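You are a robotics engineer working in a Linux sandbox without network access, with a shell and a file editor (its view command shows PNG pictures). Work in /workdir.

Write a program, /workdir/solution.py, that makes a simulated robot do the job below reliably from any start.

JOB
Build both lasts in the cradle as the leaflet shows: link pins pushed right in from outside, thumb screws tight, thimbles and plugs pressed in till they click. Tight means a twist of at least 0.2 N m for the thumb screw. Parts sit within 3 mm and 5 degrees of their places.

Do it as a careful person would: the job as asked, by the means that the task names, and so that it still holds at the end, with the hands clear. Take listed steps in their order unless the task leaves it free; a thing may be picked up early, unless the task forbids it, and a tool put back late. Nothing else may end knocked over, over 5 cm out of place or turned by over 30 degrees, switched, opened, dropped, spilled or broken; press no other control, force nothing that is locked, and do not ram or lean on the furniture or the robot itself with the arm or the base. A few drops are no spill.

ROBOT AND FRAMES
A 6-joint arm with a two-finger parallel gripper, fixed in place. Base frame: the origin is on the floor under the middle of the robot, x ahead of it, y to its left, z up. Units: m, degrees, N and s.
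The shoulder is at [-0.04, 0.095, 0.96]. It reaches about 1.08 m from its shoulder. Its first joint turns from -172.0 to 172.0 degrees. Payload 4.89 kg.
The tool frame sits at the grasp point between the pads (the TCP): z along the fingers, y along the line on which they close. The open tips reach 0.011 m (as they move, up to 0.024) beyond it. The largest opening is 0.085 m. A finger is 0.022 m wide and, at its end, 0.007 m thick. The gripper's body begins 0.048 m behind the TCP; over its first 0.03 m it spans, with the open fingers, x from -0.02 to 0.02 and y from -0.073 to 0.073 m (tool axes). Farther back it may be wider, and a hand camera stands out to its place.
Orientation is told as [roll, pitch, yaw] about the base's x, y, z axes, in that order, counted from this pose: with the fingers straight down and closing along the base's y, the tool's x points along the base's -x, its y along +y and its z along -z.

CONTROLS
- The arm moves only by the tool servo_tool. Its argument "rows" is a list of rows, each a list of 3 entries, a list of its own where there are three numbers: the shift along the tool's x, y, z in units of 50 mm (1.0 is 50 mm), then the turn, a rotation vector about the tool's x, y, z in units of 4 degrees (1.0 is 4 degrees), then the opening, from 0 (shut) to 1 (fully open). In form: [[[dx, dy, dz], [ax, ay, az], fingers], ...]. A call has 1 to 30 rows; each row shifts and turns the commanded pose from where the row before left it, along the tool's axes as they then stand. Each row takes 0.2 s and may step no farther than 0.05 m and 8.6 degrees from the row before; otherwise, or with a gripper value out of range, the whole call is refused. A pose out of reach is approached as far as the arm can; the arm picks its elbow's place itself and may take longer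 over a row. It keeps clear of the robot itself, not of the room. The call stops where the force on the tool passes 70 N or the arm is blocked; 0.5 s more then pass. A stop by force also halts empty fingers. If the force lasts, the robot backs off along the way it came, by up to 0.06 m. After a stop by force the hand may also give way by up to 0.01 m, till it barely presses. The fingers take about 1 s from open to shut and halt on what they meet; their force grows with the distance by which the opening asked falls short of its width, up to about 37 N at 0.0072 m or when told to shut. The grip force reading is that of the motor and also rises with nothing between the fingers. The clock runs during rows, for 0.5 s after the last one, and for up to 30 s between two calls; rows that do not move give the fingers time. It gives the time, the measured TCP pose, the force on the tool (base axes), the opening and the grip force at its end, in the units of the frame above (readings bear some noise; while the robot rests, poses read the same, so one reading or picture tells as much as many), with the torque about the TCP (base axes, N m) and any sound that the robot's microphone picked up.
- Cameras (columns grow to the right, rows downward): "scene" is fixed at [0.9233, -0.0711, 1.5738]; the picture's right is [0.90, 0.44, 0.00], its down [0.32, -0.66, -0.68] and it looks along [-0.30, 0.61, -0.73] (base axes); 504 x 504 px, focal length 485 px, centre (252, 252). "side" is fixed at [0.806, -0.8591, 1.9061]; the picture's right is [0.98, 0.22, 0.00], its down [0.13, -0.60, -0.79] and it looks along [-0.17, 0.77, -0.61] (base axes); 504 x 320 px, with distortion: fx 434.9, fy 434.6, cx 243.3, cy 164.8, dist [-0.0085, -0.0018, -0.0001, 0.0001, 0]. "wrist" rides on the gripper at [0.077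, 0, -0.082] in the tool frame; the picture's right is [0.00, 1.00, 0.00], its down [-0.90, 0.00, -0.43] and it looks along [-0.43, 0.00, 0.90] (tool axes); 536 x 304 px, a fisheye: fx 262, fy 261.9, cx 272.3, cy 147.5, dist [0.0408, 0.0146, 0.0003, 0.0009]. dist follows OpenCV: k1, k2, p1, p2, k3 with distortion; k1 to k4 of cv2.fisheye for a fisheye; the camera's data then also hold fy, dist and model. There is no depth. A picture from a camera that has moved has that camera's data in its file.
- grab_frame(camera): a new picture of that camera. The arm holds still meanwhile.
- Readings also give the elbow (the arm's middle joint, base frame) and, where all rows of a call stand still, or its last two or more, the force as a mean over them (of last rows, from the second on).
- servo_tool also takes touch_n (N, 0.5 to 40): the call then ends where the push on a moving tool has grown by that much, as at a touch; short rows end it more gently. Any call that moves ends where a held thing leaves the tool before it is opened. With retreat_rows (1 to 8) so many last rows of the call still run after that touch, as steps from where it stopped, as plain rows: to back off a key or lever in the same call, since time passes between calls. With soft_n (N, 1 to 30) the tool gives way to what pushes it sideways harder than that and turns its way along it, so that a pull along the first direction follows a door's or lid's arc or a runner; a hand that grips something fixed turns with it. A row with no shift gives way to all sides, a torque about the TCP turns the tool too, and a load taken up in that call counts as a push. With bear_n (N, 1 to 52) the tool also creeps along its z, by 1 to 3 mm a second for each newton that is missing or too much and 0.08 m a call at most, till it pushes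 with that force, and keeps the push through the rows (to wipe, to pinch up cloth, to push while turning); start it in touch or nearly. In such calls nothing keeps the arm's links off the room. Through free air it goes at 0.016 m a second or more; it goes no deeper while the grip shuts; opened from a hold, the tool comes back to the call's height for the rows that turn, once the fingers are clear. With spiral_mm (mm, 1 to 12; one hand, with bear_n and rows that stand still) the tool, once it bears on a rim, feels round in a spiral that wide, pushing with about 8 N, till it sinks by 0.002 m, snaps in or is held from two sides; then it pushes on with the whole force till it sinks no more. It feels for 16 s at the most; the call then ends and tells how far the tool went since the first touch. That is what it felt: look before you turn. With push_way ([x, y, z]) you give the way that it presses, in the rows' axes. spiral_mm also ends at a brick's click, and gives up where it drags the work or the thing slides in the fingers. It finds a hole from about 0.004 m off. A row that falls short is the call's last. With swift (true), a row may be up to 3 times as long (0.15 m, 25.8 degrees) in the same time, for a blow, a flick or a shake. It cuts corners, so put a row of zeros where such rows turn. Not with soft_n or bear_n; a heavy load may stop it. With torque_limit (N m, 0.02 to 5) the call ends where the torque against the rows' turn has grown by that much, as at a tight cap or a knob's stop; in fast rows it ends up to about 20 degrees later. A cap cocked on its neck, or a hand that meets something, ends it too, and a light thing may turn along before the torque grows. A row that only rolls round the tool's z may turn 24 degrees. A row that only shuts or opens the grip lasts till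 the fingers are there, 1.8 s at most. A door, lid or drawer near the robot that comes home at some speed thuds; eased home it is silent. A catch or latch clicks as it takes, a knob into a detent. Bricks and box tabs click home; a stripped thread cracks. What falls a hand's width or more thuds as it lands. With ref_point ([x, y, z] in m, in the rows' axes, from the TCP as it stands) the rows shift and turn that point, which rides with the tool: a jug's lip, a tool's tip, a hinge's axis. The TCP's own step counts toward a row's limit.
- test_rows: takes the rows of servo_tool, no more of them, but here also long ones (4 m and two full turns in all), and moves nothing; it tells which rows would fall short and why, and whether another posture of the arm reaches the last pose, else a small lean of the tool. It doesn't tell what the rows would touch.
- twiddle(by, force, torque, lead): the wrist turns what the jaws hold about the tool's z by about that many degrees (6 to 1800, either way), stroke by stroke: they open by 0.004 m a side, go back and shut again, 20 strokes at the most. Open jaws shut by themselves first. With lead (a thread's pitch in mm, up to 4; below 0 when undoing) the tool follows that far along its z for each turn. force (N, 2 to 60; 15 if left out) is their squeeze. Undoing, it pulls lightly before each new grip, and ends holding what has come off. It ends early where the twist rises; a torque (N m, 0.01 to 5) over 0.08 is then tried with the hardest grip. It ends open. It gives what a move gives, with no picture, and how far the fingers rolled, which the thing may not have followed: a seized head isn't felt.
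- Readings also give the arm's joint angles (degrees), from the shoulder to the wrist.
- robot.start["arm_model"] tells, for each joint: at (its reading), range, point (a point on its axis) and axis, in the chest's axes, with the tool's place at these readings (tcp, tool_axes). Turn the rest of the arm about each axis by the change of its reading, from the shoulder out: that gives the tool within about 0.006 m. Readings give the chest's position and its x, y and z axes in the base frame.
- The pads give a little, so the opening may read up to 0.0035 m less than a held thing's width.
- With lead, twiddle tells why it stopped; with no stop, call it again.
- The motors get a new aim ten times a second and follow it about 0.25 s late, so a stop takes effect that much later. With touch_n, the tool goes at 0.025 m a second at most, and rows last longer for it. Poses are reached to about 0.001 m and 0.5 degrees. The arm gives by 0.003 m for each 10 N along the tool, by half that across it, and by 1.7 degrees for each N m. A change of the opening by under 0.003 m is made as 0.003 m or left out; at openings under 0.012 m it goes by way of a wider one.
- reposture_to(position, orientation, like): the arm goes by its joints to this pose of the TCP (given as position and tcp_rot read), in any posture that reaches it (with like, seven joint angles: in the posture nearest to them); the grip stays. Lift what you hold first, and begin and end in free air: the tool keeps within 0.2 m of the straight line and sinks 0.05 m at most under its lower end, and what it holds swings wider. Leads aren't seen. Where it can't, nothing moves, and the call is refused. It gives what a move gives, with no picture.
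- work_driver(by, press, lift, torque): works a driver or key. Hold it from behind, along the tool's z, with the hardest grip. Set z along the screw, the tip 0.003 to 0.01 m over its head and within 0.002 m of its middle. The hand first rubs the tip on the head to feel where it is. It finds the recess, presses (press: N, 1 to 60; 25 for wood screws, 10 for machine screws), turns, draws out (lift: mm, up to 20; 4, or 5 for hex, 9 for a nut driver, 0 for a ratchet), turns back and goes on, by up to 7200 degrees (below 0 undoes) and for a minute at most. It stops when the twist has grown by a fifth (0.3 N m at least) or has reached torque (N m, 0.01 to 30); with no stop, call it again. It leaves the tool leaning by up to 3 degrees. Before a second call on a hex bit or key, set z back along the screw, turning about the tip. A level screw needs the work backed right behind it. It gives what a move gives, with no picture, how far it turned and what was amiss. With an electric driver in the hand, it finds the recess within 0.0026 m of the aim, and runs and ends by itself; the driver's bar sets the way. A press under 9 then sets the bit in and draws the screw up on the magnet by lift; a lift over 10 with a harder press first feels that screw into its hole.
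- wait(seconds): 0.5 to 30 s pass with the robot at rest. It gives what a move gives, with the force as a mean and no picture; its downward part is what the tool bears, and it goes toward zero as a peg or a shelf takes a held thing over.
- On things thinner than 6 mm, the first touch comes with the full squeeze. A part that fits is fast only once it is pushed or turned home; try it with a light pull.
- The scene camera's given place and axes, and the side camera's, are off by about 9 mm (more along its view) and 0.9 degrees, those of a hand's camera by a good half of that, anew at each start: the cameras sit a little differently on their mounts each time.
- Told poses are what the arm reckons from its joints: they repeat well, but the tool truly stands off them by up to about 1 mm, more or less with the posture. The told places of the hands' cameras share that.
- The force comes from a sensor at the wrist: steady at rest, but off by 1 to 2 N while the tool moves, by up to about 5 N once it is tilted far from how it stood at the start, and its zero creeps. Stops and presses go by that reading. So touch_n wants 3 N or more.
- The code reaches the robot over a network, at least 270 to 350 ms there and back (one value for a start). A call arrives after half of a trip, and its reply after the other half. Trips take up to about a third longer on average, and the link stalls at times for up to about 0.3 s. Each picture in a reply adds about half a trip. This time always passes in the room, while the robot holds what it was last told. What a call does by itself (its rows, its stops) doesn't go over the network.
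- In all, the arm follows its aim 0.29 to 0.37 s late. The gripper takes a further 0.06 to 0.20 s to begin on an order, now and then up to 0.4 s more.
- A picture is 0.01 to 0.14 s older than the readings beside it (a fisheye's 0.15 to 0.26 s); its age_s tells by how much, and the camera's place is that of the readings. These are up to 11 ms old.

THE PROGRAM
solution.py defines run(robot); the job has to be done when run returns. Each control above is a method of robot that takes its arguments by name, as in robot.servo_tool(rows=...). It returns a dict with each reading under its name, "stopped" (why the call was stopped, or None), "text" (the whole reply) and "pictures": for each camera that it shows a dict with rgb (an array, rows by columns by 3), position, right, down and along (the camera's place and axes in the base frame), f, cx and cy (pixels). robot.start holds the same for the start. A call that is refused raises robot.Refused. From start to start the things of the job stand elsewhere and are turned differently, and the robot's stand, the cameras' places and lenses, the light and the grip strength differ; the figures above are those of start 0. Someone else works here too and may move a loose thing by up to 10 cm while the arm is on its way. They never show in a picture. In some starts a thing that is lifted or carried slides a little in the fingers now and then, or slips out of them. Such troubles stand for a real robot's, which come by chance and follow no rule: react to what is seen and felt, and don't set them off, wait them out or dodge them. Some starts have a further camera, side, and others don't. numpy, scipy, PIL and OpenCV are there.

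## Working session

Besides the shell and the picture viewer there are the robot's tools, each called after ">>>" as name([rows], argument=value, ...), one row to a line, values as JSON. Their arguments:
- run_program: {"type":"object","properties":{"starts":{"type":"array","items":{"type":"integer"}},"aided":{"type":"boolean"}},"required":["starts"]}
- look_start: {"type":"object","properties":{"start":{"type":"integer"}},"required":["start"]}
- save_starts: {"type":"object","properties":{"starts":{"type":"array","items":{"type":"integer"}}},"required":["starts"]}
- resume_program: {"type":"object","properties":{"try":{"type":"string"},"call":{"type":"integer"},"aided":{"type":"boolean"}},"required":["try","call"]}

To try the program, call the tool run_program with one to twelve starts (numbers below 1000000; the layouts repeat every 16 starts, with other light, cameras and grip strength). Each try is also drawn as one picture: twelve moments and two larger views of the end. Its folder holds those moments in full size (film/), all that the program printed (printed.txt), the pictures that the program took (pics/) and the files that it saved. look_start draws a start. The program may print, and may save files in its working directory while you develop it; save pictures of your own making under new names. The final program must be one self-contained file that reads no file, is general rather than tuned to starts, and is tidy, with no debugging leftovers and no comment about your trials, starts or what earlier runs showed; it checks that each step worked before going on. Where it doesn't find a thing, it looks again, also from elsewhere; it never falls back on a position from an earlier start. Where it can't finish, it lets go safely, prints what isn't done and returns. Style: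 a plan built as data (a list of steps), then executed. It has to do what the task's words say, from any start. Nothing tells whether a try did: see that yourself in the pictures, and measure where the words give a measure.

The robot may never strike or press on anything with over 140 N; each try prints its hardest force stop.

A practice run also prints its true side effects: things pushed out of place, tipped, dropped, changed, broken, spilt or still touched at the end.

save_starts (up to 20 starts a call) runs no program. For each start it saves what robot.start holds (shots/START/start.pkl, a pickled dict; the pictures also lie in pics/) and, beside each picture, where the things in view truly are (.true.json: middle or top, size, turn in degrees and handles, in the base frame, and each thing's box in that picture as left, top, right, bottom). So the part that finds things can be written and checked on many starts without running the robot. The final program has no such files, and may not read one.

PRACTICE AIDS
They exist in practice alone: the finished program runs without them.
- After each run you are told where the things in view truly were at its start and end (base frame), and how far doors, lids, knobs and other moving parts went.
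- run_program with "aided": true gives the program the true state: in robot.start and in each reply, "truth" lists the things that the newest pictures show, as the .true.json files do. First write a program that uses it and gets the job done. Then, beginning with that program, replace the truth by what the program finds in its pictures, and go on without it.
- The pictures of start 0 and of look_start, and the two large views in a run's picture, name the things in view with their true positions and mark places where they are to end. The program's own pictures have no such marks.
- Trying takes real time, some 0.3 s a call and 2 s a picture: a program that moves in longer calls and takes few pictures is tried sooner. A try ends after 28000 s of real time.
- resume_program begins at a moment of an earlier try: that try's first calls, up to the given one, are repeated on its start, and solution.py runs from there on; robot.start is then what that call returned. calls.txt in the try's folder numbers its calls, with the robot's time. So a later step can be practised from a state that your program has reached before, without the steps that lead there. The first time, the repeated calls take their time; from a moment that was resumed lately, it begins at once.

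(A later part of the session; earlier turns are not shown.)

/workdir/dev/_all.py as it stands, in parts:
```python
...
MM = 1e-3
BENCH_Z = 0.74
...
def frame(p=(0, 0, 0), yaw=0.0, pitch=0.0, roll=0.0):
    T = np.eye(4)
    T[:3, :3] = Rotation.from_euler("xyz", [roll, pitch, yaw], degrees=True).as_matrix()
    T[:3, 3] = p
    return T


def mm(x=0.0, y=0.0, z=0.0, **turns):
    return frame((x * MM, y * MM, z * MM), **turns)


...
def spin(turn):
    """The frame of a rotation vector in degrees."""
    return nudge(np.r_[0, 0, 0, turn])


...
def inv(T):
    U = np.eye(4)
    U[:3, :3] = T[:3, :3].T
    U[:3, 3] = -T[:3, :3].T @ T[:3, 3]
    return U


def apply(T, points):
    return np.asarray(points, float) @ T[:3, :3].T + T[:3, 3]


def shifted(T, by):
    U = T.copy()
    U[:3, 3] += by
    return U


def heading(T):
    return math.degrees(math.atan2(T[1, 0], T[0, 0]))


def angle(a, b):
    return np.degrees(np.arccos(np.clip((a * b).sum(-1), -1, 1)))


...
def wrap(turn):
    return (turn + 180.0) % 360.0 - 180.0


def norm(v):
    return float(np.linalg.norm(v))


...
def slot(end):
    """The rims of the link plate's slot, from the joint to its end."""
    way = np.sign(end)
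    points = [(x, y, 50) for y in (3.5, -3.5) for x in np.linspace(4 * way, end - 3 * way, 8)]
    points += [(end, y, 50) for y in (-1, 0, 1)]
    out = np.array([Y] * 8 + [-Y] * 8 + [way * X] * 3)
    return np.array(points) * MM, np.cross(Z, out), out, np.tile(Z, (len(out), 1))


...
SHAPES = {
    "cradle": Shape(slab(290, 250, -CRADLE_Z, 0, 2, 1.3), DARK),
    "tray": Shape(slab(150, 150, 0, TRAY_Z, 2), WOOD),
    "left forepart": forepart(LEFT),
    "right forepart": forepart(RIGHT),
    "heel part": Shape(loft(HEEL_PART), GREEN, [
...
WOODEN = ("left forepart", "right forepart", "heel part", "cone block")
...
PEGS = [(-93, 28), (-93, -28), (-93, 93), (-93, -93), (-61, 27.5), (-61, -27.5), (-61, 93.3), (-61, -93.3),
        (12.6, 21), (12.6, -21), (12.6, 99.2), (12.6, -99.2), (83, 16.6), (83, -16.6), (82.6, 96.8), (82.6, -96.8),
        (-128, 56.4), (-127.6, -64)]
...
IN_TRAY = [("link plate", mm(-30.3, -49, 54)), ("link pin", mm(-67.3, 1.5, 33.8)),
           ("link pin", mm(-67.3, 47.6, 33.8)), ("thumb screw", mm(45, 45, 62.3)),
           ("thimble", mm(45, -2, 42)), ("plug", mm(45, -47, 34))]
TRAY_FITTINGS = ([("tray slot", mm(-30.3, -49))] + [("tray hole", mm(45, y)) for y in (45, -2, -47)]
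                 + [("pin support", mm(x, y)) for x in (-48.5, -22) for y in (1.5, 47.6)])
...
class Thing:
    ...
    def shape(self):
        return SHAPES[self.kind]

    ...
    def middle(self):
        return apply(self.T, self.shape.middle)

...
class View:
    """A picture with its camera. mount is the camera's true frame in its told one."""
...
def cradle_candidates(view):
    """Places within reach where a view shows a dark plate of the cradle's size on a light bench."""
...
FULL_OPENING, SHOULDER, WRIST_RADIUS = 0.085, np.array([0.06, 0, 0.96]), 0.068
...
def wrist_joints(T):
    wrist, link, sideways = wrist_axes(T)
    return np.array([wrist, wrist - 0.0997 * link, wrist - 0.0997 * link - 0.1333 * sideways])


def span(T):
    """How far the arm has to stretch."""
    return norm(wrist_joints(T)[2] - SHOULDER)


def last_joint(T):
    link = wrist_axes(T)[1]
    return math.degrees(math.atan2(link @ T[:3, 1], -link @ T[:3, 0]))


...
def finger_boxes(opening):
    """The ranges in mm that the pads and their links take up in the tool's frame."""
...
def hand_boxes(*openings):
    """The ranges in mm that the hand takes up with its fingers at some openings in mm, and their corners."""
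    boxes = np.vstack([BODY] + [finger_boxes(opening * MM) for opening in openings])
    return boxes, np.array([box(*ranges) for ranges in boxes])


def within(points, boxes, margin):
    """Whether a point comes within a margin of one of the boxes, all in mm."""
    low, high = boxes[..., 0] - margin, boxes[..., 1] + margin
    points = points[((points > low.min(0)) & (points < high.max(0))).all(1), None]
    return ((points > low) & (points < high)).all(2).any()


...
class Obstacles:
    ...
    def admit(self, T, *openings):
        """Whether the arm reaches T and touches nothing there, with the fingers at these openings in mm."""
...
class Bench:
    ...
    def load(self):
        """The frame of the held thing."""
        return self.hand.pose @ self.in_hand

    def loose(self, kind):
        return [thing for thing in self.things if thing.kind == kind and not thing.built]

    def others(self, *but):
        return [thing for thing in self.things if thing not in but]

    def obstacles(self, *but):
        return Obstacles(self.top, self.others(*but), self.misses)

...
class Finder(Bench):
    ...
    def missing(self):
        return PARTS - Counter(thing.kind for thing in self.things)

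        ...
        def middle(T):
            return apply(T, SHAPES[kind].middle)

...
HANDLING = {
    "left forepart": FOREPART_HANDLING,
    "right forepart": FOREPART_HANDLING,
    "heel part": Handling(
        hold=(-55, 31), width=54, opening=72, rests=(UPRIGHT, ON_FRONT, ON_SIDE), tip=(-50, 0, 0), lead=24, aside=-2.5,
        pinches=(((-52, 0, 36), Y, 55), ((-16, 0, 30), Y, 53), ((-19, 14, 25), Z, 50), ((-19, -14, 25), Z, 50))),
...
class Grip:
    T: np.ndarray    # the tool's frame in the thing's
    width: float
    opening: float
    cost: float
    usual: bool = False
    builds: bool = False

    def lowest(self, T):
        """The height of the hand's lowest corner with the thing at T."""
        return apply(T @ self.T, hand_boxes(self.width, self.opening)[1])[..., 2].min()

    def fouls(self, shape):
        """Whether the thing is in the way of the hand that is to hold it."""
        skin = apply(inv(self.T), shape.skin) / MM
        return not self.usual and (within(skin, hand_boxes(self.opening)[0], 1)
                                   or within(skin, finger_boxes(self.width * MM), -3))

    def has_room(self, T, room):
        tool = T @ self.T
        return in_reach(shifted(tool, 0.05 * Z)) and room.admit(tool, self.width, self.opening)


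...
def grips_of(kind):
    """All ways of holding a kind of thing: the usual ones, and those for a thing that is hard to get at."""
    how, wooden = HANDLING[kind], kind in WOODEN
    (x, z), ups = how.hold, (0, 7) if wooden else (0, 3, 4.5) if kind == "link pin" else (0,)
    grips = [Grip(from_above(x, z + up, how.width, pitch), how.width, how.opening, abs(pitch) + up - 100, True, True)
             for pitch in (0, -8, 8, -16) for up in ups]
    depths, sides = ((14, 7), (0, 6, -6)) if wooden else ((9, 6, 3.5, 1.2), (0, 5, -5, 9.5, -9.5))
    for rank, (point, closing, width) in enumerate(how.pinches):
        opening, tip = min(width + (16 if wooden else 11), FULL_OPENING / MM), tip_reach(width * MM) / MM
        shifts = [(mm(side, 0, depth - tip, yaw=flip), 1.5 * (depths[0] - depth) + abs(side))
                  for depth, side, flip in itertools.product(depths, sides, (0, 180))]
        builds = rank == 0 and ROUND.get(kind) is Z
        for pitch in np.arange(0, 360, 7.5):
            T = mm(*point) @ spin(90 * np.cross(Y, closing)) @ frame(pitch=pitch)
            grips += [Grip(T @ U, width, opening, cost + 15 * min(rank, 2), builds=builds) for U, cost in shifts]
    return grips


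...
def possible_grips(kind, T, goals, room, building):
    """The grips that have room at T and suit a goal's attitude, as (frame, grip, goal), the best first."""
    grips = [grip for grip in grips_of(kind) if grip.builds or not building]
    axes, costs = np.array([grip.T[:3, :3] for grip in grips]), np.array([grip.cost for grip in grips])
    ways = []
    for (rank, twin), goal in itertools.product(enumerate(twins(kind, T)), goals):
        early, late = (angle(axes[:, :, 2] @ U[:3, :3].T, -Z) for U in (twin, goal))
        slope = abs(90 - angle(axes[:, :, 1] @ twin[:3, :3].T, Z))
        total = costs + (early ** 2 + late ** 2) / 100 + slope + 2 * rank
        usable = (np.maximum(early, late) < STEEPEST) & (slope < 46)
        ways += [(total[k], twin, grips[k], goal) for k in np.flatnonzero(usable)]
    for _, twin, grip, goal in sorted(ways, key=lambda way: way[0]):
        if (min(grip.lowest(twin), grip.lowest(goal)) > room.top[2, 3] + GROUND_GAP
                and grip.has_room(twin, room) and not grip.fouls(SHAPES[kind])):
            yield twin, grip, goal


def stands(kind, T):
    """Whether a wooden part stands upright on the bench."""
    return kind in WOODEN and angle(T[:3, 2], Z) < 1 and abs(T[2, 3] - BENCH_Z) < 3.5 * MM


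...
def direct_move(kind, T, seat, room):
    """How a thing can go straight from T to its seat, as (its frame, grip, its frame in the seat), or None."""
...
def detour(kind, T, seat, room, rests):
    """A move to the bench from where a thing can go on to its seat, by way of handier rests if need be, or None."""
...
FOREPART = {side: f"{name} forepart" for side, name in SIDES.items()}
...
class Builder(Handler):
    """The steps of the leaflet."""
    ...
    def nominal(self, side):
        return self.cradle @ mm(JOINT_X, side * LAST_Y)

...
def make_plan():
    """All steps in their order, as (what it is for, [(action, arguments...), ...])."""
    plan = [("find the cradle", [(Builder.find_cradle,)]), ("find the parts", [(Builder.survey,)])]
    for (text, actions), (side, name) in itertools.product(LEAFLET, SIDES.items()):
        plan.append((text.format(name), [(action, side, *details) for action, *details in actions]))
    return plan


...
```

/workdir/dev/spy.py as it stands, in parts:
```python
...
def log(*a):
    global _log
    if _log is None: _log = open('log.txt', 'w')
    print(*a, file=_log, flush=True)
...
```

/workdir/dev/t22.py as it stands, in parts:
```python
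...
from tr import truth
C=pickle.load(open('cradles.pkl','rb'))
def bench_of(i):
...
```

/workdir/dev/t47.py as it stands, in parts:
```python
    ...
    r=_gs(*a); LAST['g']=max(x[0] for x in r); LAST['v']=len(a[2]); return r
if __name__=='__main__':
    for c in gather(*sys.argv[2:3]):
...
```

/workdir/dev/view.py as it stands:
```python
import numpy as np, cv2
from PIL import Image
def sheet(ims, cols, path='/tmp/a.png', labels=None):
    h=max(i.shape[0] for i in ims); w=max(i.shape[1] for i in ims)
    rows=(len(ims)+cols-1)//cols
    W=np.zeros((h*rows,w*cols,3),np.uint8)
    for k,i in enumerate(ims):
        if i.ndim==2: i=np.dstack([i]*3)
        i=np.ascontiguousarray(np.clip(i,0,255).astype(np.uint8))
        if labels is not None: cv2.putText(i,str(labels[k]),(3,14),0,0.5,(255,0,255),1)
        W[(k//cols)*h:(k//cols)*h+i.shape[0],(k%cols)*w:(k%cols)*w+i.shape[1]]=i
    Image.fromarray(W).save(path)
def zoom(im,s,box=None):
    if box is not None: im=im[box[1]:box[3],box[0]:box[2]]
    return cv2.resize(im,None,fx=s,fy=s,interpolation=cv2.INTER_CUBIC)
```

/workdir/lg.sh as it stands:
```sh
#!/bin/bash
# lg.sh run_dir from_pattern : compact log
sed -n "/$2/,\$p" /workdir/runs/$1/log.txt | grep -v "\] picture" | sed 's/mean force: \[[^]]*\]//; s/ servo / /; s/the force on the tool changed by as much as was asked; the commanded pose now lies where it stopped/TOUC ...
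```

```bash
cd /workdir/dev && cat > t61.py <<'EOF'
import re,glob,numpy as np,collections,sys
np.set_printoptions(precision=2,suppress=True)
D=collections.defaultdict(list)
for f in sorted(glob.glob(sys.argv[1]+'/log.txt')):
    step=0
    for l in open(f):
        if l.startswith('== STEP'): step=int(l.split()[2])
        m=re.match(r'  fit (measure|inspect) (.*part|cone block) v=.* at \[(.*?)\] err \[(.*?)\] (\S+)',l)
        if m:
            at=[float(x) for x in m[3].split()]; e=[float(x) for x in m[4].split()]
            st='insp' if m[1]=='inspect' else 'a2-5' if step<6 else 'b6-11' if step<12 else 'c12-19' if step<20 else 'd20'
            D[(m[2][-6:],st)].append(at[:1]+e[:2]+[float(m[5])])
for k in sorted(D): a=np.array(D[k]); print(k,len(a),'at x, err x,y,yaw mean',a.mean(0),'sd',a.std(0))
EOF
python t61.py "../runs/029_*"; cd ..; grep -E "STEP|fit measure|'touch_n': 10" runs/029_start18/log.txt | grep -v "right" | cut -c1-170 | awk '/STEP/{p=($0~/left/)} p' | awk 'NR<200' | sed 's/v=\[[^]]*\]//' | tail -42
```

```text
(' block', 'insp') 19 at x, err x,y,yaw mean [73.89 -0.12  0.01 -0.44] sd [54.07  0.57  0.59  0.3 ]
('l part', 'a2-5') 50 at x, err x,y,yaw mean [-27.36   0.75  -0.13  -0.18] sd [0.58 0.61 0.67 0.29]
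('l part', 'b6-11') 100 at x, err x,y,yaw mean [-27.64   0.84  -0.2   -0.17] sd [0.46 0.53 0.68 0.33]
('l part', 'c12-19') 66 at x, err x,y,yaw mean [-27.82   0.87  -0.25  -0.1 ] sd [0.79 0.58 0.62 0.64]
('l part', 'd20') 32 at x, err x,y,yaw mean [-29.15  -0.35  -0.19   0.15] sd [0.83 0.84 0.74 0.73]
('l part', 'insp') 20 at x, err x,y,yaw mean [-144.25   -2.09   -2.17    1.55] sd [67.98 12.16 11.56  5.85]
('repart', 'a2-5') 69 at x, err x,y,yaw mean [-27.3   -0.55  -0.28  -0.11] sd [0.44 0.51 0.6  0.21]
('repart', 'b6-11') 100 at x, err x,y,yaw mean [-27.18  -0.5   -0.33  -0.07] sd [0.59 0.52 0.65 0.29]
('repart', 'c12-19') 66 at x, err x,y,yaw mean [-26.75  -0.36  -0.29   0.04] sd [1.2  0.65 0.83 0.75]
('repart', 'd20') 32 at x, err x,y,yaw mean [-26.93  -0.23  -0.24  -0.02] sd [0.91 0.68 0.66 0.41]
('repart', 'insp') 17 at x, err x,y,yaw mean [-21.76  -0.36  -0.19  -0.16] sd [39.79  0.52  0.52  0.27]
  fit measure heel part  s=0.88 n=177 at [-27.2 -60.2   0.1] err [ 0.9 -0.6  0.9] 0.1 tilt 0
  fit measure heel part  s=0.89 n=165 at [-27.4 -60.3   0. ] err [ 0.7 -0.6  0.9] 0.0 tilt 0
== STEP 8 [157] push in the left front pin
  fit measure left forepart  s=0.81 n=169 at [-24.8  57.    1.5] err [-0.6 -0.5  0.9] -0.5 tilt 0
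  fit measure heel part  s=0.93 n=188 at [-28.   57.8  -2. ] err [ 0.9 -0.4  0.9] -0.0 tilt 0
   [181] 493s servo 5 {'touch_n': 10} p=[545.3, 535.1, 798.3] r=[0.5, 0.1, 45.4] F=[-0.3, 3.0, 0.6] M=[0.1, 0.07, 0.29] o=68.0 g=16.2 mean force: [0.11, 2.91, 0.56]
  fit measure left forepart  s=0.84 n=162 at [-25.4  60.   -0. ] err [-0.6 -0.3  0.9] -0.0 tilt 0
  fit measure heel part  s=0.90 n=173 at [-27.9  58.9  -1.5] err [1.  0.4 0.9] -0.6 tilt 0
  fit measure heel part  s=0.89 n=177 at [-27.7 -59.9   0.1] err [ 0.4 -0.3  0.9] 0.1 tilt 0
  fit measure heel part  s=0.89 n=181 at [-27.7 -59.8   0.2] err [ 0.4 -0.2  0.9] 0.1 tilt 0
== STEP 10 [204] push in the left rear pin
  fit measure left forepart  s=0.84 n=164 at [-25.6  59.1   0.5] err [-0.7 -0.5  0.9] 0.5 tilt 0
  fit measure heel part  s=0.87 n=156 at [-27.6  58.1  -2.2] err [0.6 0.8 0.9] -0.2 tilt 0
   [221] 606s servo 4 {'touch_n': 10} p=[532.6, 521.4, 798.9] r=[-0.1, -0.1, 44.9] F=[2.4, 1.7, 2.7] M=[-0.04, -0.03, 0.0] o=65.6 g=17.0 mean force: [2.34, 1.34, 2.88]
  fit measure left forepart  s=0.85 n=170 at [-25.4  59.    0.6] err [-0.5 -0.5  0.9] 0.6 tilt 0
  fit measure heel part  s=0.88 n=158 at [-27.9  58.8  -1.9] err [1.  0.5 0.9] 0.1 tilt 0
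  fit measure heel part  s=0.89 n=165 at [-27.8 -58.9   0.3] err [ 1.  -0.2  0.9] 0.2 tilt 0
  fit measure heel part  s=0.89 n=164 at [-27.9 -59.3   0. ] err [0.2 0.4 0.9] -0.0 tilt 0
== STEP 12 [245] set on the left cone block
  fit measure left forepart  s=0.98 n=126 at [-25.3  58.9   0.5] err [-0.4 -0.7  0.9] 0.5 tilt 0
  fit measure heel part  s=0.97 n=103 at [-27.8  59.1  -1.2] err [1.1 0.3 0.9] 0.7 tilt 0
  fit measure heel part  s=0.97 n=94 at [-26.2 -60.7  -0.2] err [ 1.2 -0.2  0.9] -0.3 tilt 0
== STEP 14 [278] tighten the left thumb screw
  fit measure left forepart  s=0.98 n=60 at [-25.8  59.    0.2] err [-0.9 -0.9  0.9] 0.2 tilt 0
  fit measure heel part  s=0.92 n=24 at [-27.2  58.2  -1.6] err [ 1.7 -0.3  0.9] 0.4 tilt 0
  fit measure heel part  s=0.82 n=18 at [-26.3 -61.1  -0.6] err [ 1.1 -0.2  0.9] -0.7 tilt 0
== STEP 16 [317] press in the left plug
  fit measure left forepart  s=0.97 n=101 at [-25.7  58.3   1.4] err [-0.9 -0.1  0.9] -0.6 tilt 0
  fit measure heel part  s=0.00 n=0 at [-27.2  58.2  -1.6] err [1.  0.4 0.9] 0.4 tilt 0
  fit measure heel part  s=0.00 n=0 at [-26.2 -60.7  -0.2] err [ 1.2 -0.2  0.9] 0.7 tilt 0
== STEP 18 [353] press in the left thimble
  fit measure left forepart  s=1.00 n=5 at [-25.5  58.    1.2] err [0.1 0.1 0.9] -0.8 tilt 0
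  fit measure heel part  s=0.96 n=108 at [-28.   57.7  -1.8] err [0.2 0.  0.9] 0.2 tilt 0
  fit measure heel part  s=0.92 n=113 at [-29.  -59.    0.2] err [0.6 0.5 0.9] 0.2 tilt 0
== STEP 20 [386] square up the left last
  fit measure left forepart  s=0.97 n=113 at [-25.7  57.5   1.6] err [-0.1  0.1  0.9] -0.4 tilt 0
  fit measure heel part  s=0.95 n=77 at [-28.   58.5  -1.4] err [0.1 0.5 0.9] -0.4 tilt 0
  fit measure left forepart  s=0.96 n=107 at [-25.3  58.6   1. ] err [-0.5 -0.3  0.9] -0.0 tilt 0
  fit measure heel part  s=0.96 n=82 at [-28.3  58.5  -1.3] err [-0.1  0.4  0.9] -0.4 tilt 0
  fit measure heel part  s=0.96 n=80 at [-29.1 -60.1  -0.8] err [-0.3 -0.5  0.9] -0.8 tilt 0
   [412] 1356s servo 4 {'touch_n': 10} p=[697.9, 510.0, 787.9] r=[0.3, 0.1, 45.2] F=[1.3, 0.2, 3.4] M=[-0.22, 0.01, 0.09] o=70.7 g=21.0 mean force: [1.45, 0.43, 3.15]
  fit measure heel part  s=0.98 n=87 at [-29.2 -59.9  -1. ] err [-0.4 -0.2  0.9] -0.0 tilt 0
```

```bash
cd /workdir/dev && cat > t62.py <<'EOF'
exec(open('lib.py').read())
import json,sys
R=frame(yaw=45); CR=pickle.load(open('cradles.pkl','rb'))
class H: pass
def world(k):
    c=apply(inv(R),CR[k][:3,3])*1e3; c[:2]=np.round((c[:2]-(32,25))/50)*50+(32,25); c[2]=748
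    b=Builder(H()); b.cradle=R@frame(c*MM); b.things=[Thing("cradle", b.cradle)] + [Thing("peg", b.cradle @ mm(x, y)) for x, y in PEGS]
    tr=json.load(open(glob.glob(f'../shots/{k}/pics/*scene.true.json')[0]))['things']
    for t in tr:
        if t['name'] in WOODEN:
            T=frame((*t['centre'][:2],BENCH_Z),t['yaw'])@frame(-SHAPES[t['name']].middle*(1,1,0)); b.things.append(Thing(t['name'],T))
        if t['name']=='link plate':
            T=frame((*t['centre'][:2],BENCH_Z),t['yaw'])@frame(yaw=0)
            best=None
            for turn in (0,90,180,270):
                U=T@frame(yaw=turn)@mm(30.3,49); 
                d=min(norm((apply(U,(.045,.045,0))-q['centre'])[:2]) for q in tr if q['name']=='thumb screw')
                if best is None or d<best[0]: best=(d,U)
            tray=Thing('tray',best[1]); b.things += [tray] + [Thing(kind, tray.T @ U, tray, U) for kind, U in IN_TRAY + TRAY_FITTINGS]
    return b
def cc(b,p): return (apply(inv(b.cradle),p)*1e3).round().astype(int).tolist()
def plan(b,verbose=True):
    out=[]
    for text,actions in make_plan()[2:20]:
        _,side,kind,*host=actions[0]; kind=FOREPART[side] if kind=='forepart' else kind
        seat=b.seat(kind,side,host[0] if host else None)
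        if not b.loose(kind): out.append((text,'absent')); continue
        t=max(b.loose(kind),key=lambda t:side*t.middle@b.cradle[:3,1]); room=b.obstacles(t)
        d=direct_move(kind,t.T,seat,room)
        if not d: out.append((text,cc(b,t.middle),round(heading(t.T)-45),'detour' if detour(kind,t.T,seat,room,HANDLING[kind].rests) else 'X'))
        elif d[1].cost>-100 and verbose: out.append((text,cc(b,t.middle),d[1].cost,round(span(d[0]@d[1].T),3)))
        t.T=seat; t.built=True; t.side=side; t.tray=None
    return out
if __name__=='__main__':
    for k in range(16):
        b=world(k); print(k,cc(b,(0,0,0))[:2],dict(b.missing()),plan(b))
    b=world(0); t=max(b.loose('cone block'),key=lambda t:t.middle@b.cradle[:3,1]); room=b.obstacles(t)
    for g in grips_of('cone block')[:8]:
        T=t.T@g.T; print(g.cost,round(span(T),3),round(span(shifted(T,.05*Z)),3),room.admit(T,g.width,g.opening),[cc(b,p) for p in wrist_joints(T)])
EOF
python t62.py
```

```text
0 [-832, -25] {} [('set in the left heel part', [-180, 166, 39], -169, 'detour'), ('set on the left cone block', [181, 300, 14], -28, 'X'), ('set on the right cone block', [150, -334, 14], -84, 0.783)]
1 [-732, -75] {} []
2 [-782, 75] {} [('set on the left cone block', [174, 330, 14], -92, 0.804)]
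3 [-782, -25] {} [('set on the right cone block', [199, -304, 14], -84, 0.774)]
4 [-782, -75] {} []
5 [-832, -75] {} []
6 [-682, -75] {} [('set in the right forepart', [85, -158, 20], -93, 0.607)]
7 [-782, -25] {} [('set in the left heel part', [-158, 183, 39], -164, 'detour')]
8 [-782, 25] {} []
9 [-732, 25] {} [('set in the right forepart', [70, -200, 20], -92, 0.699)]
10 [-782, 25] {} []
11 [-832, -25] {} [('set on the left cone block', [186, 314, 14], 27, 'detour')]
12 [-732, -25] {} [('set in the left forepart', [-190, 69, 20], -93, 0.406)]
13 [-782, 75] {} []
14 [-732, -75] {} [('set in the right forepart', [69, -162, 20], -93, 0.642), ('push in the left front pin', [-140, 500, 26], -5, 'detour'), ('tighten the left thumb screw', [-59, 490, 26], -92, 0.743)]
15 [-782, -75] {} []
-100 0.921 0.926 False [[168, 306, 265], [71, 283, 265], [103, 153, 265]]
-93 0.922 0.926 False [[168, 306, 272], [71, 283, 272], [103, 153, 272]]
-92 0.897 0.901 False [[136, 324, 264], [40, 298, 254], [75, 169, 254]]
-85 0.898 0.902 False [[136, 324, 271], [40, 298, 261], [75, 169, 261]]
-92 0.947 0.952 False [[201, 289, 264], [104, 268, 274], [133, 138, 274]]
-85 0.948 0.953 False [[201, 289, 271], [104, 268, 281], [133, 138, 281]]
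-84 0.876 0.879 False [[104, 341, 258], [10, 313, 238], [49, 185, 238]]
-77 0.876 0.879 False [[104, 341, 265], [10, 313, 245], [49, 185, 245]]
```

```bash
cd /workdir && ls runs | tr '\n' ' '; ls src_v1; grep -n -i -E "lean|pitch" src_v1/*.py | head -40; grep -l "cone" runs/*_start0/log.txt
```

```text
002_start0 003_start0 004_start0 005_start6 006_start6 007_start6 008_start0 008_start1 008_start2 008_start3 008_start4 008_start5 008_start6 008_start7 009_start1 009_start4 010_start1 010_start4 011_start1 012_start1 013_start1 014_start1 015_start1 016_start1 017_start0 017_start11 017_start12 017_start2 017_start6 017_start9 018_start0 018_start10 018_start12 018_start13 018_start2 018_start3 018_start4 018_start5 018_start6 018_start7 018_start8 018_start9 019_start0 020_start2 020_start3 020_start4 020_start7 021_start2 022_start3 022_start4 023_start12 023_start2 023_start7 023_start9 024_start10 024_start11 024_start5 024_start6 024_start8 025_start14 025_start15 026_start10 026_start11 026_start8 027_start11 028_start1 028_start5 028_start9 029_start16 029_start17 029_start18 029_start19 029_start20 029_start21 029_start22 029_start23 a_geometry.py
b_shapes.py
c_vision.py
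d_hand.py
e_bench.py
f_handling.py
g_job.py
h_run.py
src_v1/a_geometry.py:28:def frame(p=(0, 0, 0), yaw=0.0, pitch=0.0, roll=0.0):
src_v1/a_geometry.py:30:    T[:3, :3] = Rotation.from_euler("xyz", [roll, pitch, yaw], degrees=True).as_matrix()
src_v1/b_shapes.py:181:JOINT_X, LAST_Y, THREAD_PITCH = -27.5, 60.0, 1.25
src_v1/b_shapes.py:202:    "link pin": Shape(apply(frame(pitch=-90), turned([(-61, 2.2), (-60, 2.75), (-13.1, 2.75), (-13, 6.3), (-12, 7), (-1, 7), (0, 6.3)])), STEEL),
src_v1/c_vision.py:335:    return [frame(yaw=137.508 * k, pitch=math.degrees(math.acos(1 - (2 * k + 1) / count))) @ frame(yaw=roll) @ upright
src_v1/d_hand.py:60:        roll, pitch, yaw = reply["tcp_rot"]
src_v1/d_hand.py:61:        self.pose = frame(reply["position"], yaw, pitch, roll) @ FINGERS_DOWN
src_v1/d_hand.py:106:        reply = self.robot.twiddle(by=by, force=15, torque=torque, lead=math.copysign(THREAD_PITCH, by))
src_v1/e_bench.py:38:def vantage(target, distance, yaw, pitch=10):
src_v1/e_bench.py:40:    for lean in np.arange(pitch, -31, -5):
src_v1/e_bench.py:41:        T = frame(yaw=yaw, pitch=lean) @ FINGERS_DOWN
src_v1/e_bench.py:107:            views = [self.look_from(vantage(found[0][:3, 3], distance, heading(found[0]) + turn, pitch))
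src_v1/e_bench.py:108:                     for turn, pitch, distance in ((0, -20, 0.3), (-45, 0, 0.26), (-90, 10, 0.26),
src_v1/f_handling.py:34:def from_above(x, z, width, yaw=0, pitch=0):
src_v1/f_handling.py:36:    corner = 11 * abs(math.sin(math.radians(pitch)))
src_v1/f_handling.py:37:    return mm(x, 0, z + corner, yaw=yaw, pitch=pitch) @ FINGERS_DOWN @ frame((0, 0, -tip_reach(width * MM)))
src_v1/f_handling.py:44:    return [from_above(x, z + up, how.width, 0, pitch)
src_v1/f_handling.py:45:            for pitch in (0, -8, 8, -16) for up in ((0, 7) if kind in WOODEN_PARTS else (0,))]
src_v1/f_handling.py:53:    ways = [(abs(pitch) + 1.5 * abs(skew) + abs(along) + up, from_above(x + along, z + up, how.width, turn + skew, pitch))
src_v1/f_handling.py:54:            for turn in (0, 180) for pitch in range(-45, 46, 9) for up in (0, 7)
src_v1/g_job.py:91:            down = min(rolled / 360 * THREAD_PITCH, 5)
```

```bash
cd /workdir/dev && python cu.py 029_start16,227,181,300,14,0.25 2>&1 | tail -2; cat cu.py; ls ../runs/029_start16/film | head -20
```

```text
exec(open('/workdir/dev/lib.py').read())
import sys
# cu.py run first x y z [size] : close-ups of the six views after call 'first'
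def views_after(run,first,count=6,who='look_from'):
    s=state(run); return [mkview(d,s['white'],s['mount']) for d in pics(run) if d['n']>=first][:count], s
if __name__=='__main__':
    ims=[]
    for spec in sys.argv[1:]:
        run,first,x,y,z,*size=spec.split(','); V,s=views_after(run,int(first)); p=apply(s['cradle'],np.array([x,y,z],float)*MM)
        ims+=[v.close_up(p,float(size[0] if size else 100)*MM/240,120).rgb for v in V]
    sheet(ims,6)
00_0s.png
01_25s.png
02_56s.png
03_107s.png
04_139s.png
05_181s.png
06_226s.png
07_291s.png
08_366s.png
09_516s.png
10_636s.png
11_778s.png
```

```bash
cd /workdir && sed -n 30,130p src_v1/f_handling.py; grep -n -i -E "cone|TROUBLE|END" runs/019_start0/log.txt | cut -c1-200 | head -30; ./lg.sh 019_start0 "STEP 12" 170 | head -40
```

```text
PROBES = [(0, 0), (1, 0), (-1, 0), (0, 1), (0, -1), (1, 1), (-1, -1), (1, -1), (-1, 1), (2, 0), (-2, 0), (0, 2), (0, -2)]
HOVER = 0.1


def from_above(x, z, width, yaw=0, pitch=0):
    """The tool's frame with the lowest corner of its finger tips at x and z, in mm."""
    corner = 11 * abs(math.sin(math.radians(pitch)))
    return mm(x, 0, z + corner, yaw=yaw, pitch=pitch) @ FINGERS_DOWN @ frame((0, 0, -tip_reach(width * MM)))


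def exact_grips(kind):
    """Frames of the tool in a thing's that are fit for building it in, the best first."""
    how = HANDLING[kind]
    x, z = how.hold
    return [from_above(x, z + up, how.width, 0, pitch)
            for pitch in (0, -8, 8, -16) for up in ((0, 7) if kind in WOODEN_PARTS else (0,))]


def rough_grips(kind):
    """Further grips, good enough to bring a wooden part to a handier spot."""
    how = HANDLING[kind]
    x, z = how.hold
    slim = kind == "cone block"
    ways = [(abs(pitch) + 1.5 * abs(skew) + abs(along) + up, from_above(x + along, z + up, how.width, turn + skew, pitch))
            for turn in (0, 180) for pitch in range(-45, 46, 9) for up in (0, 7)
            for skew in ((0, 10, -10, 20, -20) if slim else (0,)) for along in ((0, -12, -24, 12) if slim else (0,))]
    return [grip for _, grip in sorted(ways, key=lambda way: way[0])]


class Handler(Bench):
    """Takes things up, carries them and puts them in."""

    def __init__(self, hand):
        super().__init__(hand)
        self.seen_in_hand = None

    @property
    def load(self):
        """The frame of the held thing."""
        return self.hand.pose @ self.in_hand

    def can_grip(self, thing, T, grip):
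        tool = T @ grip
        return (in_reach(tool) and in_reach(shifted(tool, 0.05 * Z))
                and self.clear(tool, HANDLING[thing.kind].opening * MM, but=[thing]))

    def direct_grip(self, thing, T, seat):
        """A turn of the thing's frame and a grip with which it can go straight from T to its seat, or None."""
        for grip in exact_grips(thing.kind):
            for turn in HANDLING[thing.kind].turns:
                if self.can_grip(thing, T @ frame(yaw=turn), grip) and in_reach(shifted(seat @ grip, 0.05 * Z)):
                    return turn, grip
        return None

    def free_spots(self, thing):
        """Frames on the bench beside the cradle where a thing would stand clear of the others, the nearest first."""
        others = np.vstack([apply(other.T, other.shape.skin[::3]) for other in self.things if other is not thing])[:, :2]
        places = [apply(self.top, (x, y * side, 0))
                  for x in np.arange(-0.12, 0.11, 0.02) for y in np.arange(0.18, 0.41, 0.02) for side in (LEFT, RIGHT)]
        middle = thing.shape.middle * (1, 1, 0)
        room = norm(np.ptp(thing.shape.corners, axis=0)[:2]) / 2 + 0.012
        for place in sorted(places, key=lambda place: norm(place - thing.middle)):
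            if np.linalg.norm(others - place[:2], axis=1).min() > room:
                for yaw in (0, 45, -45, 90, -90):
                    yield frame(place, heading(self.cradle) + yaw) @ frame(-middle)

    def detour(self, thing, seat):
        """A grip and a spot on the bench by way of which a thing can get to its seat."""
        grips = (grip for grip in rough_grips(thing.kind) if self.can_grip(thing, thing.T, grip))
        for grip in itertools.islice(grips, 8):
            for spot in self.free_spots(thing):
                if self.can_grip(thing, spot, grip) and self.direct_grip(thing, spot, seat):
                    return grip, spot
        raise Trouble(f"the {thing.kind} can't be gripped where it lies")

    def inspect(self, thing):
        """Goes over a thing and measures where it lies."""
        how = HANDLING[thing.kind]
        tool = thing.T @ from_above(*how.hold, how.width)
        if abs(posture(tool)[1]) > 160:
            tool = tool @ frame(yaw=180)
        self.travel(pulled_in(shifted(tool, HOVER * Z)), how.opening * MM)
        view = self.hand.look()
        if thing.tray:
            result = locate(thing.tray.shape, thing.tray.T, [view], (5, 5, 0, 0, 0, 3), 5)
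            thing.tray.T = result.T
            for content in self.things:
                if content.tray is thing.tray:
                    content.T = thing.tray.T @ content.in_tray
        else:
            result = locate(thing.shape, thing.T, [view])
            thing.T = result.T
        if result.support < 0.6:
            raise Trouble(f"the {thing.kind} is not where it was")

    def take(self, thing, grip):
        hand, how = self.hand, HANDLING[thing.kind]
        tool = thing.T @ grip
        above = pulled_in(shifted(tool, HOVER * Z))
        if norm(offset(hand.aim, above)[3:]) > 10:
            self.travel(above)
```

```bash
cd /workdir/dev && cat > t63.py <<'EOF'
exec(open('t62.py').read().split("if __name__")[0])
b=world(0)
for t in b.things:
    if t.kind in WOODEN and t.kind!='cone block': t.T=b.nominal(1)
t=max(b.loose('cone block'),key=lambda t:t.middle@b.cradle[:3,1]); room=b.obstacles(t)
rows=[]
for g in grips_of('cone block'):
    T=t.T@g.T; lean=angle(T[:3,2],-Z)
    if lean<63 and span(T)<0.83 and abs(T[2,1])<0.1:
        rows.append((round(span(T),3),round(span(shifted(T,.05*Z)),3),round(lean),g.width,round(g.cost),'lj',round(last_joint(T)),'low',round((g.lowest(t.T)-BENCH_Z)*1e3),'admit',room.admit(T,g.width,g.opening),'fouls',g.fouls(t.shape)))
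seen=set()
for r in sorted(rows,key=lambda r:r[4]):
    k=(r[2],r[3],r[6]>0)
    if k not in seen: seen.add(k); print(r)
print(len(rows), [r for r in rows if r[10] and not r[12]][:5])
EOF
python t63.py; grep -n -E "TAKE|cone" ../runs/018_start0/log.txt | cut -c1-200 | head; grep -A12 "left cone" ../runs/018_start0/log.txt | cut -c1-160
```

```text
(0.829, 0.824, 52, 41, 10, 'lj', 37, 'low', -14, 'admit', False, 'fouls', np.False_)
(0.829, 0.824, 52, 41, 10, 'lj', -143, 'low', 4, 'admit', False, 'fouls', np.False_)
(0.83, 0.827, 45, 41, 10, 'lj', 40, 'low', 4, 'admit', False, 'fouls', np.False_)
(0.83, 0.827, 45, 41, 10, 'lj', -140, 'low', 4, 'admit', False, 'fouls', np.False_)
(0.825, 0.818, 60, 44, 15, 'lj', 33, 'low', -35, 'admit', False, 'fouls', np.False_)
(0.825, 0.818, 60, 44, 15, 'lj', -147, 'low', 0, 'admit', False, 'fouls', np.False_)
(0.82, 0.814, 52, 44, 15, 'lj', 38, 'low', -18, 'admit', False, 'fouls', np.False_)
(0.82, 0.814, 52, 44, 15, 'lj', -142, 'low', 0, 'admit', False, 'fouls', np.False_)
(0.82, 0.817, 45, 44, 15, 'lj', 41, 'low', -1, 'admit', False, 'fouls', np.False_)
(0.82, 0.817, 45, 44, 15, 'lj', -139, 'low', -1, 'admit', False, 'fouls', np.False_)
(0.826, 0.824, 38, 44, 15, 'lj', 43, 'low', -1, 'admit', False, 'fouls', np.False_)
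(0.826, 0.824, 38, 44, 15, 'lj', -137, 'low', -1, 'admit', False, 'fouls', np.False_)
56 []
```

```bash
cd /workdir && cat > /tmp/ed.py <<'EOF'
import glob
S={f:open(f).read() for f in sorted(glob.glob('/workdir/src/*.py'))}
def rep(old,new):
    hits=[f for f in S if old in S[f]]
    assert len(hits)==1 and S[hits[0]].count(old)==1,(hits,old)
    S[hits[0]]=S[hits[0]].replace(old,new)
def between(a,b):
    f=[f for f in S if a in S[f]][0]; s=S[f]; i=s.index(a); return s[i:s.index(b,i)]
def save():
    for f,s in S.items(): open(f,'w').write(s)
EOF
python - <<'EOF'
exec(open('/tmp/ed.py').read())
rep('''    usual: bool = False
    builds: bool = False
''','''    usual: bool = False
    builds: bool = False
    swivel: np.ndarray = None  # how the closing pads turn a part that stands askew between them
''')
rep(between('        skin = apply(inv(self.T), shape.skin) / MM\n','    def has_room'),
'''        before, after = (apply(inv(T), shape.skin) / MM
                         for T in (self.T if self.swivel is None else self.swivel @ self.T, self.T))
        return not self.usual and (within(before, hand_boxes(self.opening)[0], 1)
                                   or within(after, finger_boxes(self.width * MM), -3))

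''')
rep('''        for pitch in np.arange(0, 360, 7.5):
            T = mm(*point) @ spin(90 * np.cross(Y, closing)) @ frame(pitch=pitch)
            grips += [Grip(T @ U, width, opening, cost + 15 * min(rank, 2), builds=builds) for U, cost in shifts]
    return grips
''','''        frames = [mm(*point) @ spin(90 * np.cross(Y, closing)) @ frame(pitch=pitch) for pitch in np.arange(0, 360, 7.5)]
        plain = [Grip(T @ U, width, opening, cost + 15 * min(rank, 2), builds=builds)
                 for T in frames for U, cost in shifts]
        grips += plain
        for skew in (12, -12, 24, -24, 36, -36) if wooden and closing is Y else ():
            swivel = mm(*point, yaw=skew) @ inv(mm(*point))
            grips += [Grip(grip.T, width, FULL_OPENING / MM, grip.cost + 2 * abs(skew), swivel=swivel)
                      for grip in plain if grip.T[2, 2] < -0.45]
    return grips
''')
rep('''    grips = [grip for grip in grips_of(kind) if grip.builds or not building]
''','''    upright = stands(kind, T)
    grips = [grip for grip in grips_of(kind) if (grip.builds or not building) and (upright or grip.swivel is None)]
''')
rep('''    for _, twin, grip, goal in sorted(ways, key=lambda way: way[0]):
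        if (min''','''    for _, twin, grip, goal in sorted(ways, key=lambda way: way[0]):
        twin = twin if grip.swivel is None else twin @ grip.swivel
        if (min''')
save()
EOF
cd dev && python - <<'EOF'
exec(open('lib.py').read())
R=frame(yaw=45); out={}
for k in range(16):
    s=pickle.load(open(f'../shots/{k}/start.pkl','rb')); P=s['pictures']
    c=[(round(sc,2),(apply(inv(R),T[:3,3])*1e3).round()[:2].tolist()) for n in ('scene','side') if n in P for sc,T in cradle_candidates(View(P[n]))]
    print(k,c)
EOF
```

```text
0 [(np.float64(1.92), [827.0, 28.0]), (np.float64(1.18), [810.0, 11.0]), (np.float64(1.85), [834.0, 28.0]), (np.float64(1.25), [849.0, 35.0]), (np.float64(0.85), [449.0, 421.0])]
1 [(np.float64(1.88), [739.0, 81.0]), (np.float64(1.17), [746.0, 88.0]), (np.float64(0.95), [813.0, -516.0]), (np.float64(1.93), [728.0, 64.0]), (np.float64(1.21), [714.0, 57.0]), (np.float64(0.84), [240.0, 728.0])]
2 [(np.float64(1.84), [788.0, -81.0]), (np.float64(1.18), [788.0, -88.0]), (np.float64(0.91), [799.0, -92.0]), (np.float64(1.8), [785.0, -99.0]), (np.float64(1.2), [788.0, -103.0]), (np.float64(0.91), [778.0, -127.0])]
3 [(np.float64(1.67), [774.0, 46.0]), (np.float64(1.05), [764.0, 64.0]), (np.float64(1.74), [781.0, 25.0]), (np.float64(1.1), [771.0, 42.0])]
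4 [(np.float64(1.82), [767.0, 53.0]), (np.float64(1.21), [760.0, 39.0]), (np.float64(1.81), [799.0, 92.0]), (np.float64(1.21), [817.0, 81.0]), (np.float64(0.95), [428.0, 456.0])]
5 [(np.float64(1.94), [810.0, 88.0]), (np.float64(1.3), [824.0, 88.0]), (np.float64(1.85), [778.0, 64.0]), (np.float64(1.26), [774.0, 53.0]), (np.float64(1.09), [767.0, 60.0])]
6 [(np.float64(1.89), [658.0, 92.0]), (np.float64(1.33), [672.0, 92.0]), (np.float64(0.94), [626.0, -831.0]), (np.float64(1.94), [682.0, 124.0]), (np.float64(1.31), [672.0, 127.0]), (np.float64(1.06), [661.0, -795.0])]
7 [(np.float64(1.64), [757.0, 35.0]), (np.float64(1.18), [764.0, 42.0]), (np.float64(0.91), [750.0, 42.0]), (np.float64(1.9), [785.0, 21.0]), (np.float64(1.19), [803.0, 4.0]), (np.float64(0.92), [407.0, 378.0])]
8 [(np.float64(1.87), [788.0, -32.0]), (np.float64(1.11), [771.0, -21.0]), (np.float64(0.87), [781.0, -60.0]), (np.float64(1.78), [792.0, -28.0]), (np.float64(1.15), [774.0, -46.0]), (np.float64(1.0), [513.0, 605.0])]
9 [(np.float64(1.93), [735.0, -35.0]), (np.float64(1.15), [718.0, -25.0]), (np.float64(0.79), [269.0, -318.0]), (np.float64(1.73), [732.0, -25.0]), (np.float64(1.16), [721.0, -42.0])]
10 [(np.float64(1.71), [781.0, -25.0]), (np.float64(1.12), [767.0, -46.0]), (np.float64(0.74), [414.0, 322.0]), (np.float64(1.48), [764.0, -0.0]), (np.float64(1.01), [742.0, 21.0]), (np.float64(0.94), [392.0, -308.0])]
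11 [(np.float64(1.77), [820.0, 7.0]), (np.float64(1.06), [834.0, 28.0]), (np.float64(0.83), [460.0, 361.0]), (np.float64(1.77), [841.0, 21.0]), (np.float64(1.08), [859.0, 4.0]), (np.float64(0.89), [445.0, -233.0])]
12 [(np.float64(1.76), [728.0, 21.0]), (np.float64(1.2), [742.0, 42.0]), (np.float64(0.84), [159.0, 286.0]), (np.float64(1.75), [753.0, 18.0]), (np.float64(1.19), [771.0, 35.0]), (np.float64(0.81), [-11.0, -916.0])]
13 [(np.float64(1.72), [778.0, -57.0]), (np.float64(1.28), [795.0, -53.0]), (np.float64(0.94), [587.0, 651.0]), (np.float64(1.74), [764.0, -71.0]), (np.float64(1.2), [764.0, -71.0]), (np.float64(0.94), [742.0, -78.0])]
14 [(np.float64(1.77), [732.0, 103.0]), (np.float64(1.14), [753.0, 95.0]), (np.float64(0.79), [368.0, 438.0]), (np.float64(1.74), [732.0, 110.0]), (np.float64(1.14), [746.0, 103.0]), (np.float64(1.03), [357.0, 477.0])]
15 [(np.float64(1.65), [781.0, 103.0]), (np.float64(1.17), [795.0, 110.0]), (np.float64(0.78), [626.0, 95.0]), (np.float64(1.71), [785.0, 85.0]), (np.float64(1.31), [803.0, 88.0])]
```

```bash
cd /workdir/dev && python - <<'EOF'
s=open('t62.py').read()
s=s.replace("c=apply(inv(R),CR[k][:3,3])*1e3; c[:2]=np.round((c[:2]-(32,25))/50)*50+(32,25); c[2]=748","c=np.array([*[(832,25),(732,75),(782,-75),(782,25),(782,75),(782,75),(682,125),(782,25),(782,-25),(732,-25),(782,-25),(832,25),(732,25),(782,-75),(732,125),(782,75)][k],748.])")
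s=s.replace("'detour' if detour(kind,t.T,seat,room,HANDLING[kind].rests) else 'X'","describe(t,detour(kind,t.T,seat,room,HANDLING[kind].rests))")
s=s.replace("def plan(","""def describe(t,m):
    if not m: return 'X'
    tw,g,goal=m; return f"detour lean {angle((tw@g.T)[:3,2],-Z):.0f} w{g.width} skew {0 if g.swivel is None else heading(g.swivel):.0f} span {span(tw@g.T):.3f} low {(g.lowest(tw)-BENCH_Z)*1e3:.0f}"
def plan(""")
s=s[:s.index("    b=world(0); t=max")]
open('t62.py','w').write(s)
EOF
time python t62.py
cat > t64.py <<'EOF'
exec(open('t62.py').read().split("if __name__")[0])
from scipy.spatial import cKDTree
rng=np.random.default_rng(int(sys.argv[1])); res=Counter()
for trial in range(int(sys.argv[2])):
    k=rng.integers(16); b=world(k); steps=[(a[0][1],FOREPART[a[0][1]] if a[0][2]=='forepart' else a[0][2],(a[0][3:] or [None])[0]) for _,a in make_plan()[2:14]]
    i=rng.choice([0,1,2,3,10,11])
    for side,kind,host in steps[:i+1]:
        seat=b.seat(kind,side,host); t=max(b.loose(kind),key=lambda t:side*t.middle@b.cradle[:3,1])
        if (side,kind,host)==steps[i]: break
        t.T=seat; t.built=True; t.side=side; t.tray=None
    tree=cKDTree(np.vstack([apply(o.T,o.shape.skin)[:,:2] for o in b.others(t)])); home=cc(b,t.middle)
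    for _ in range(200):
        a=rng.uniform(0,6.283); U=shifted(t.T@frame(t.shape.middle,rng.uniform(-15,15))@frame(-t.shape.middle),rng.uniform(.04,.1)*np.array([math.cos(a),math.sin(a),0])); q=apply(U,t.shape.skin); l=apply(inv(b.cradle),q)
        if tree.query(q[:,:2])[0].min()>.01 and l[:,0].min()>-.233 and not ((l[:,0]>.17)&(abs(l[:,1])<.22)).any() and l[:,0].max()<.28: break
    else: continue
    t.T=U; room=b.obstacles(t); t0=time.time()
    m='D' if direct_move(kind,t.T,seat,room) else describe(t,detour(kind,t.T,seat,room,HANDLING[kind].rests))
    res[kind[-5:],m[0]]+=1
    if m=='X' or 'skew 0' not in m and m!='D': print(k,kind,home,cc(b,t.middle),round(wrap(heading(t.T)-45)),f'r={norm(t.middle-(-.04,.095,.96)):.3f}',m,f'{time.time()-t0:.0f}s',flush=True)
print(sorted(res.items()))
EOF
(timeout 400 python t64.py 1 150 > /tmp/b1.txt 2>&1 &); timeout 400 python t64.py 2 150; sleep 5; cat /tmp/b1.txt
```

```text
0 [-832, -25] {} [('set in the left heel part', [-180, 166, 39], -169, 'detour lean 0 w55 skew 0 span 0.549 low 29'), ('set on the left cone block', [181, 300, 14], -28, 'detour lean 45 w41 skew 12 span 0.807 low 4'), ('set on the right cone block', [150, -334, 14], -84, 0.783)]
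1 [-732, -75] {} []
2 [-782, 75] {} [('set on the left cone block', [174, 330, 14], -92, 0.804)]
3 [-782, -25] {} [('set on the right cone block', [199, -304, 14], -84, 0.774)]
4 [-782, -75] {} []
5 [-782, -75] {} []
6 [-682, -125] {} []
7 [-782, -25] {} [('set in the left heel part', [-158, 183, 39], -164, 'detour lean 0 w55 skew 0 span 0.529 low 29')]
8 [-782, 25] {} []
9 [-732, 25] {} [('set in the right forepart', [70, -200, 20], -92, 0.699)]
10 [-782, 25] {} []
11 [-832, -25] {} [('set on the left cone block', [186, 314, 14], 27, 'detour lean 30 w41 skew 0 span 0.808 low 5')]
12 [-732, -25] {} [('set in the left forepart', [-190, 69, 20], -93, 0.406)]
13 [-782, 75] {} []
14 [-732, -125] {} []
15 [-782, -75] {} []
0 cone block [181, 300, 14] [144, 329, 14] -36 r=0.992 detour lean 45 w41 skew 12 span 0.806 low 4 0s
[((' part', 'D'), 52), ((' part', 'd'), 1), (('block', 'D'), 38), (('block', 'd'), 6), (('epart', 'D'), 51), (('epart', 'd'), 1)]
5 cone block [57, 339, 14] [113, 409, 14] -33 r=0.960 detour lean 38 w44 skew 12 span 0.808 low 3 0s
5 cone block [57, 339, 14] [136, 379, 14] -24 r=0.969 detour lean 30 w41 skew 12 span 0.806 low 5 0s
[((' part', 'D'), 50), ((' part', 'd'), 5), (('block', 'D'), 41), (('block', 'd'), 9), (('epart', 'D'), 41), (('epart', 'd'), 4)]
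real	0m4.551s
user	0m4.565s
sys	0m0.153s
```

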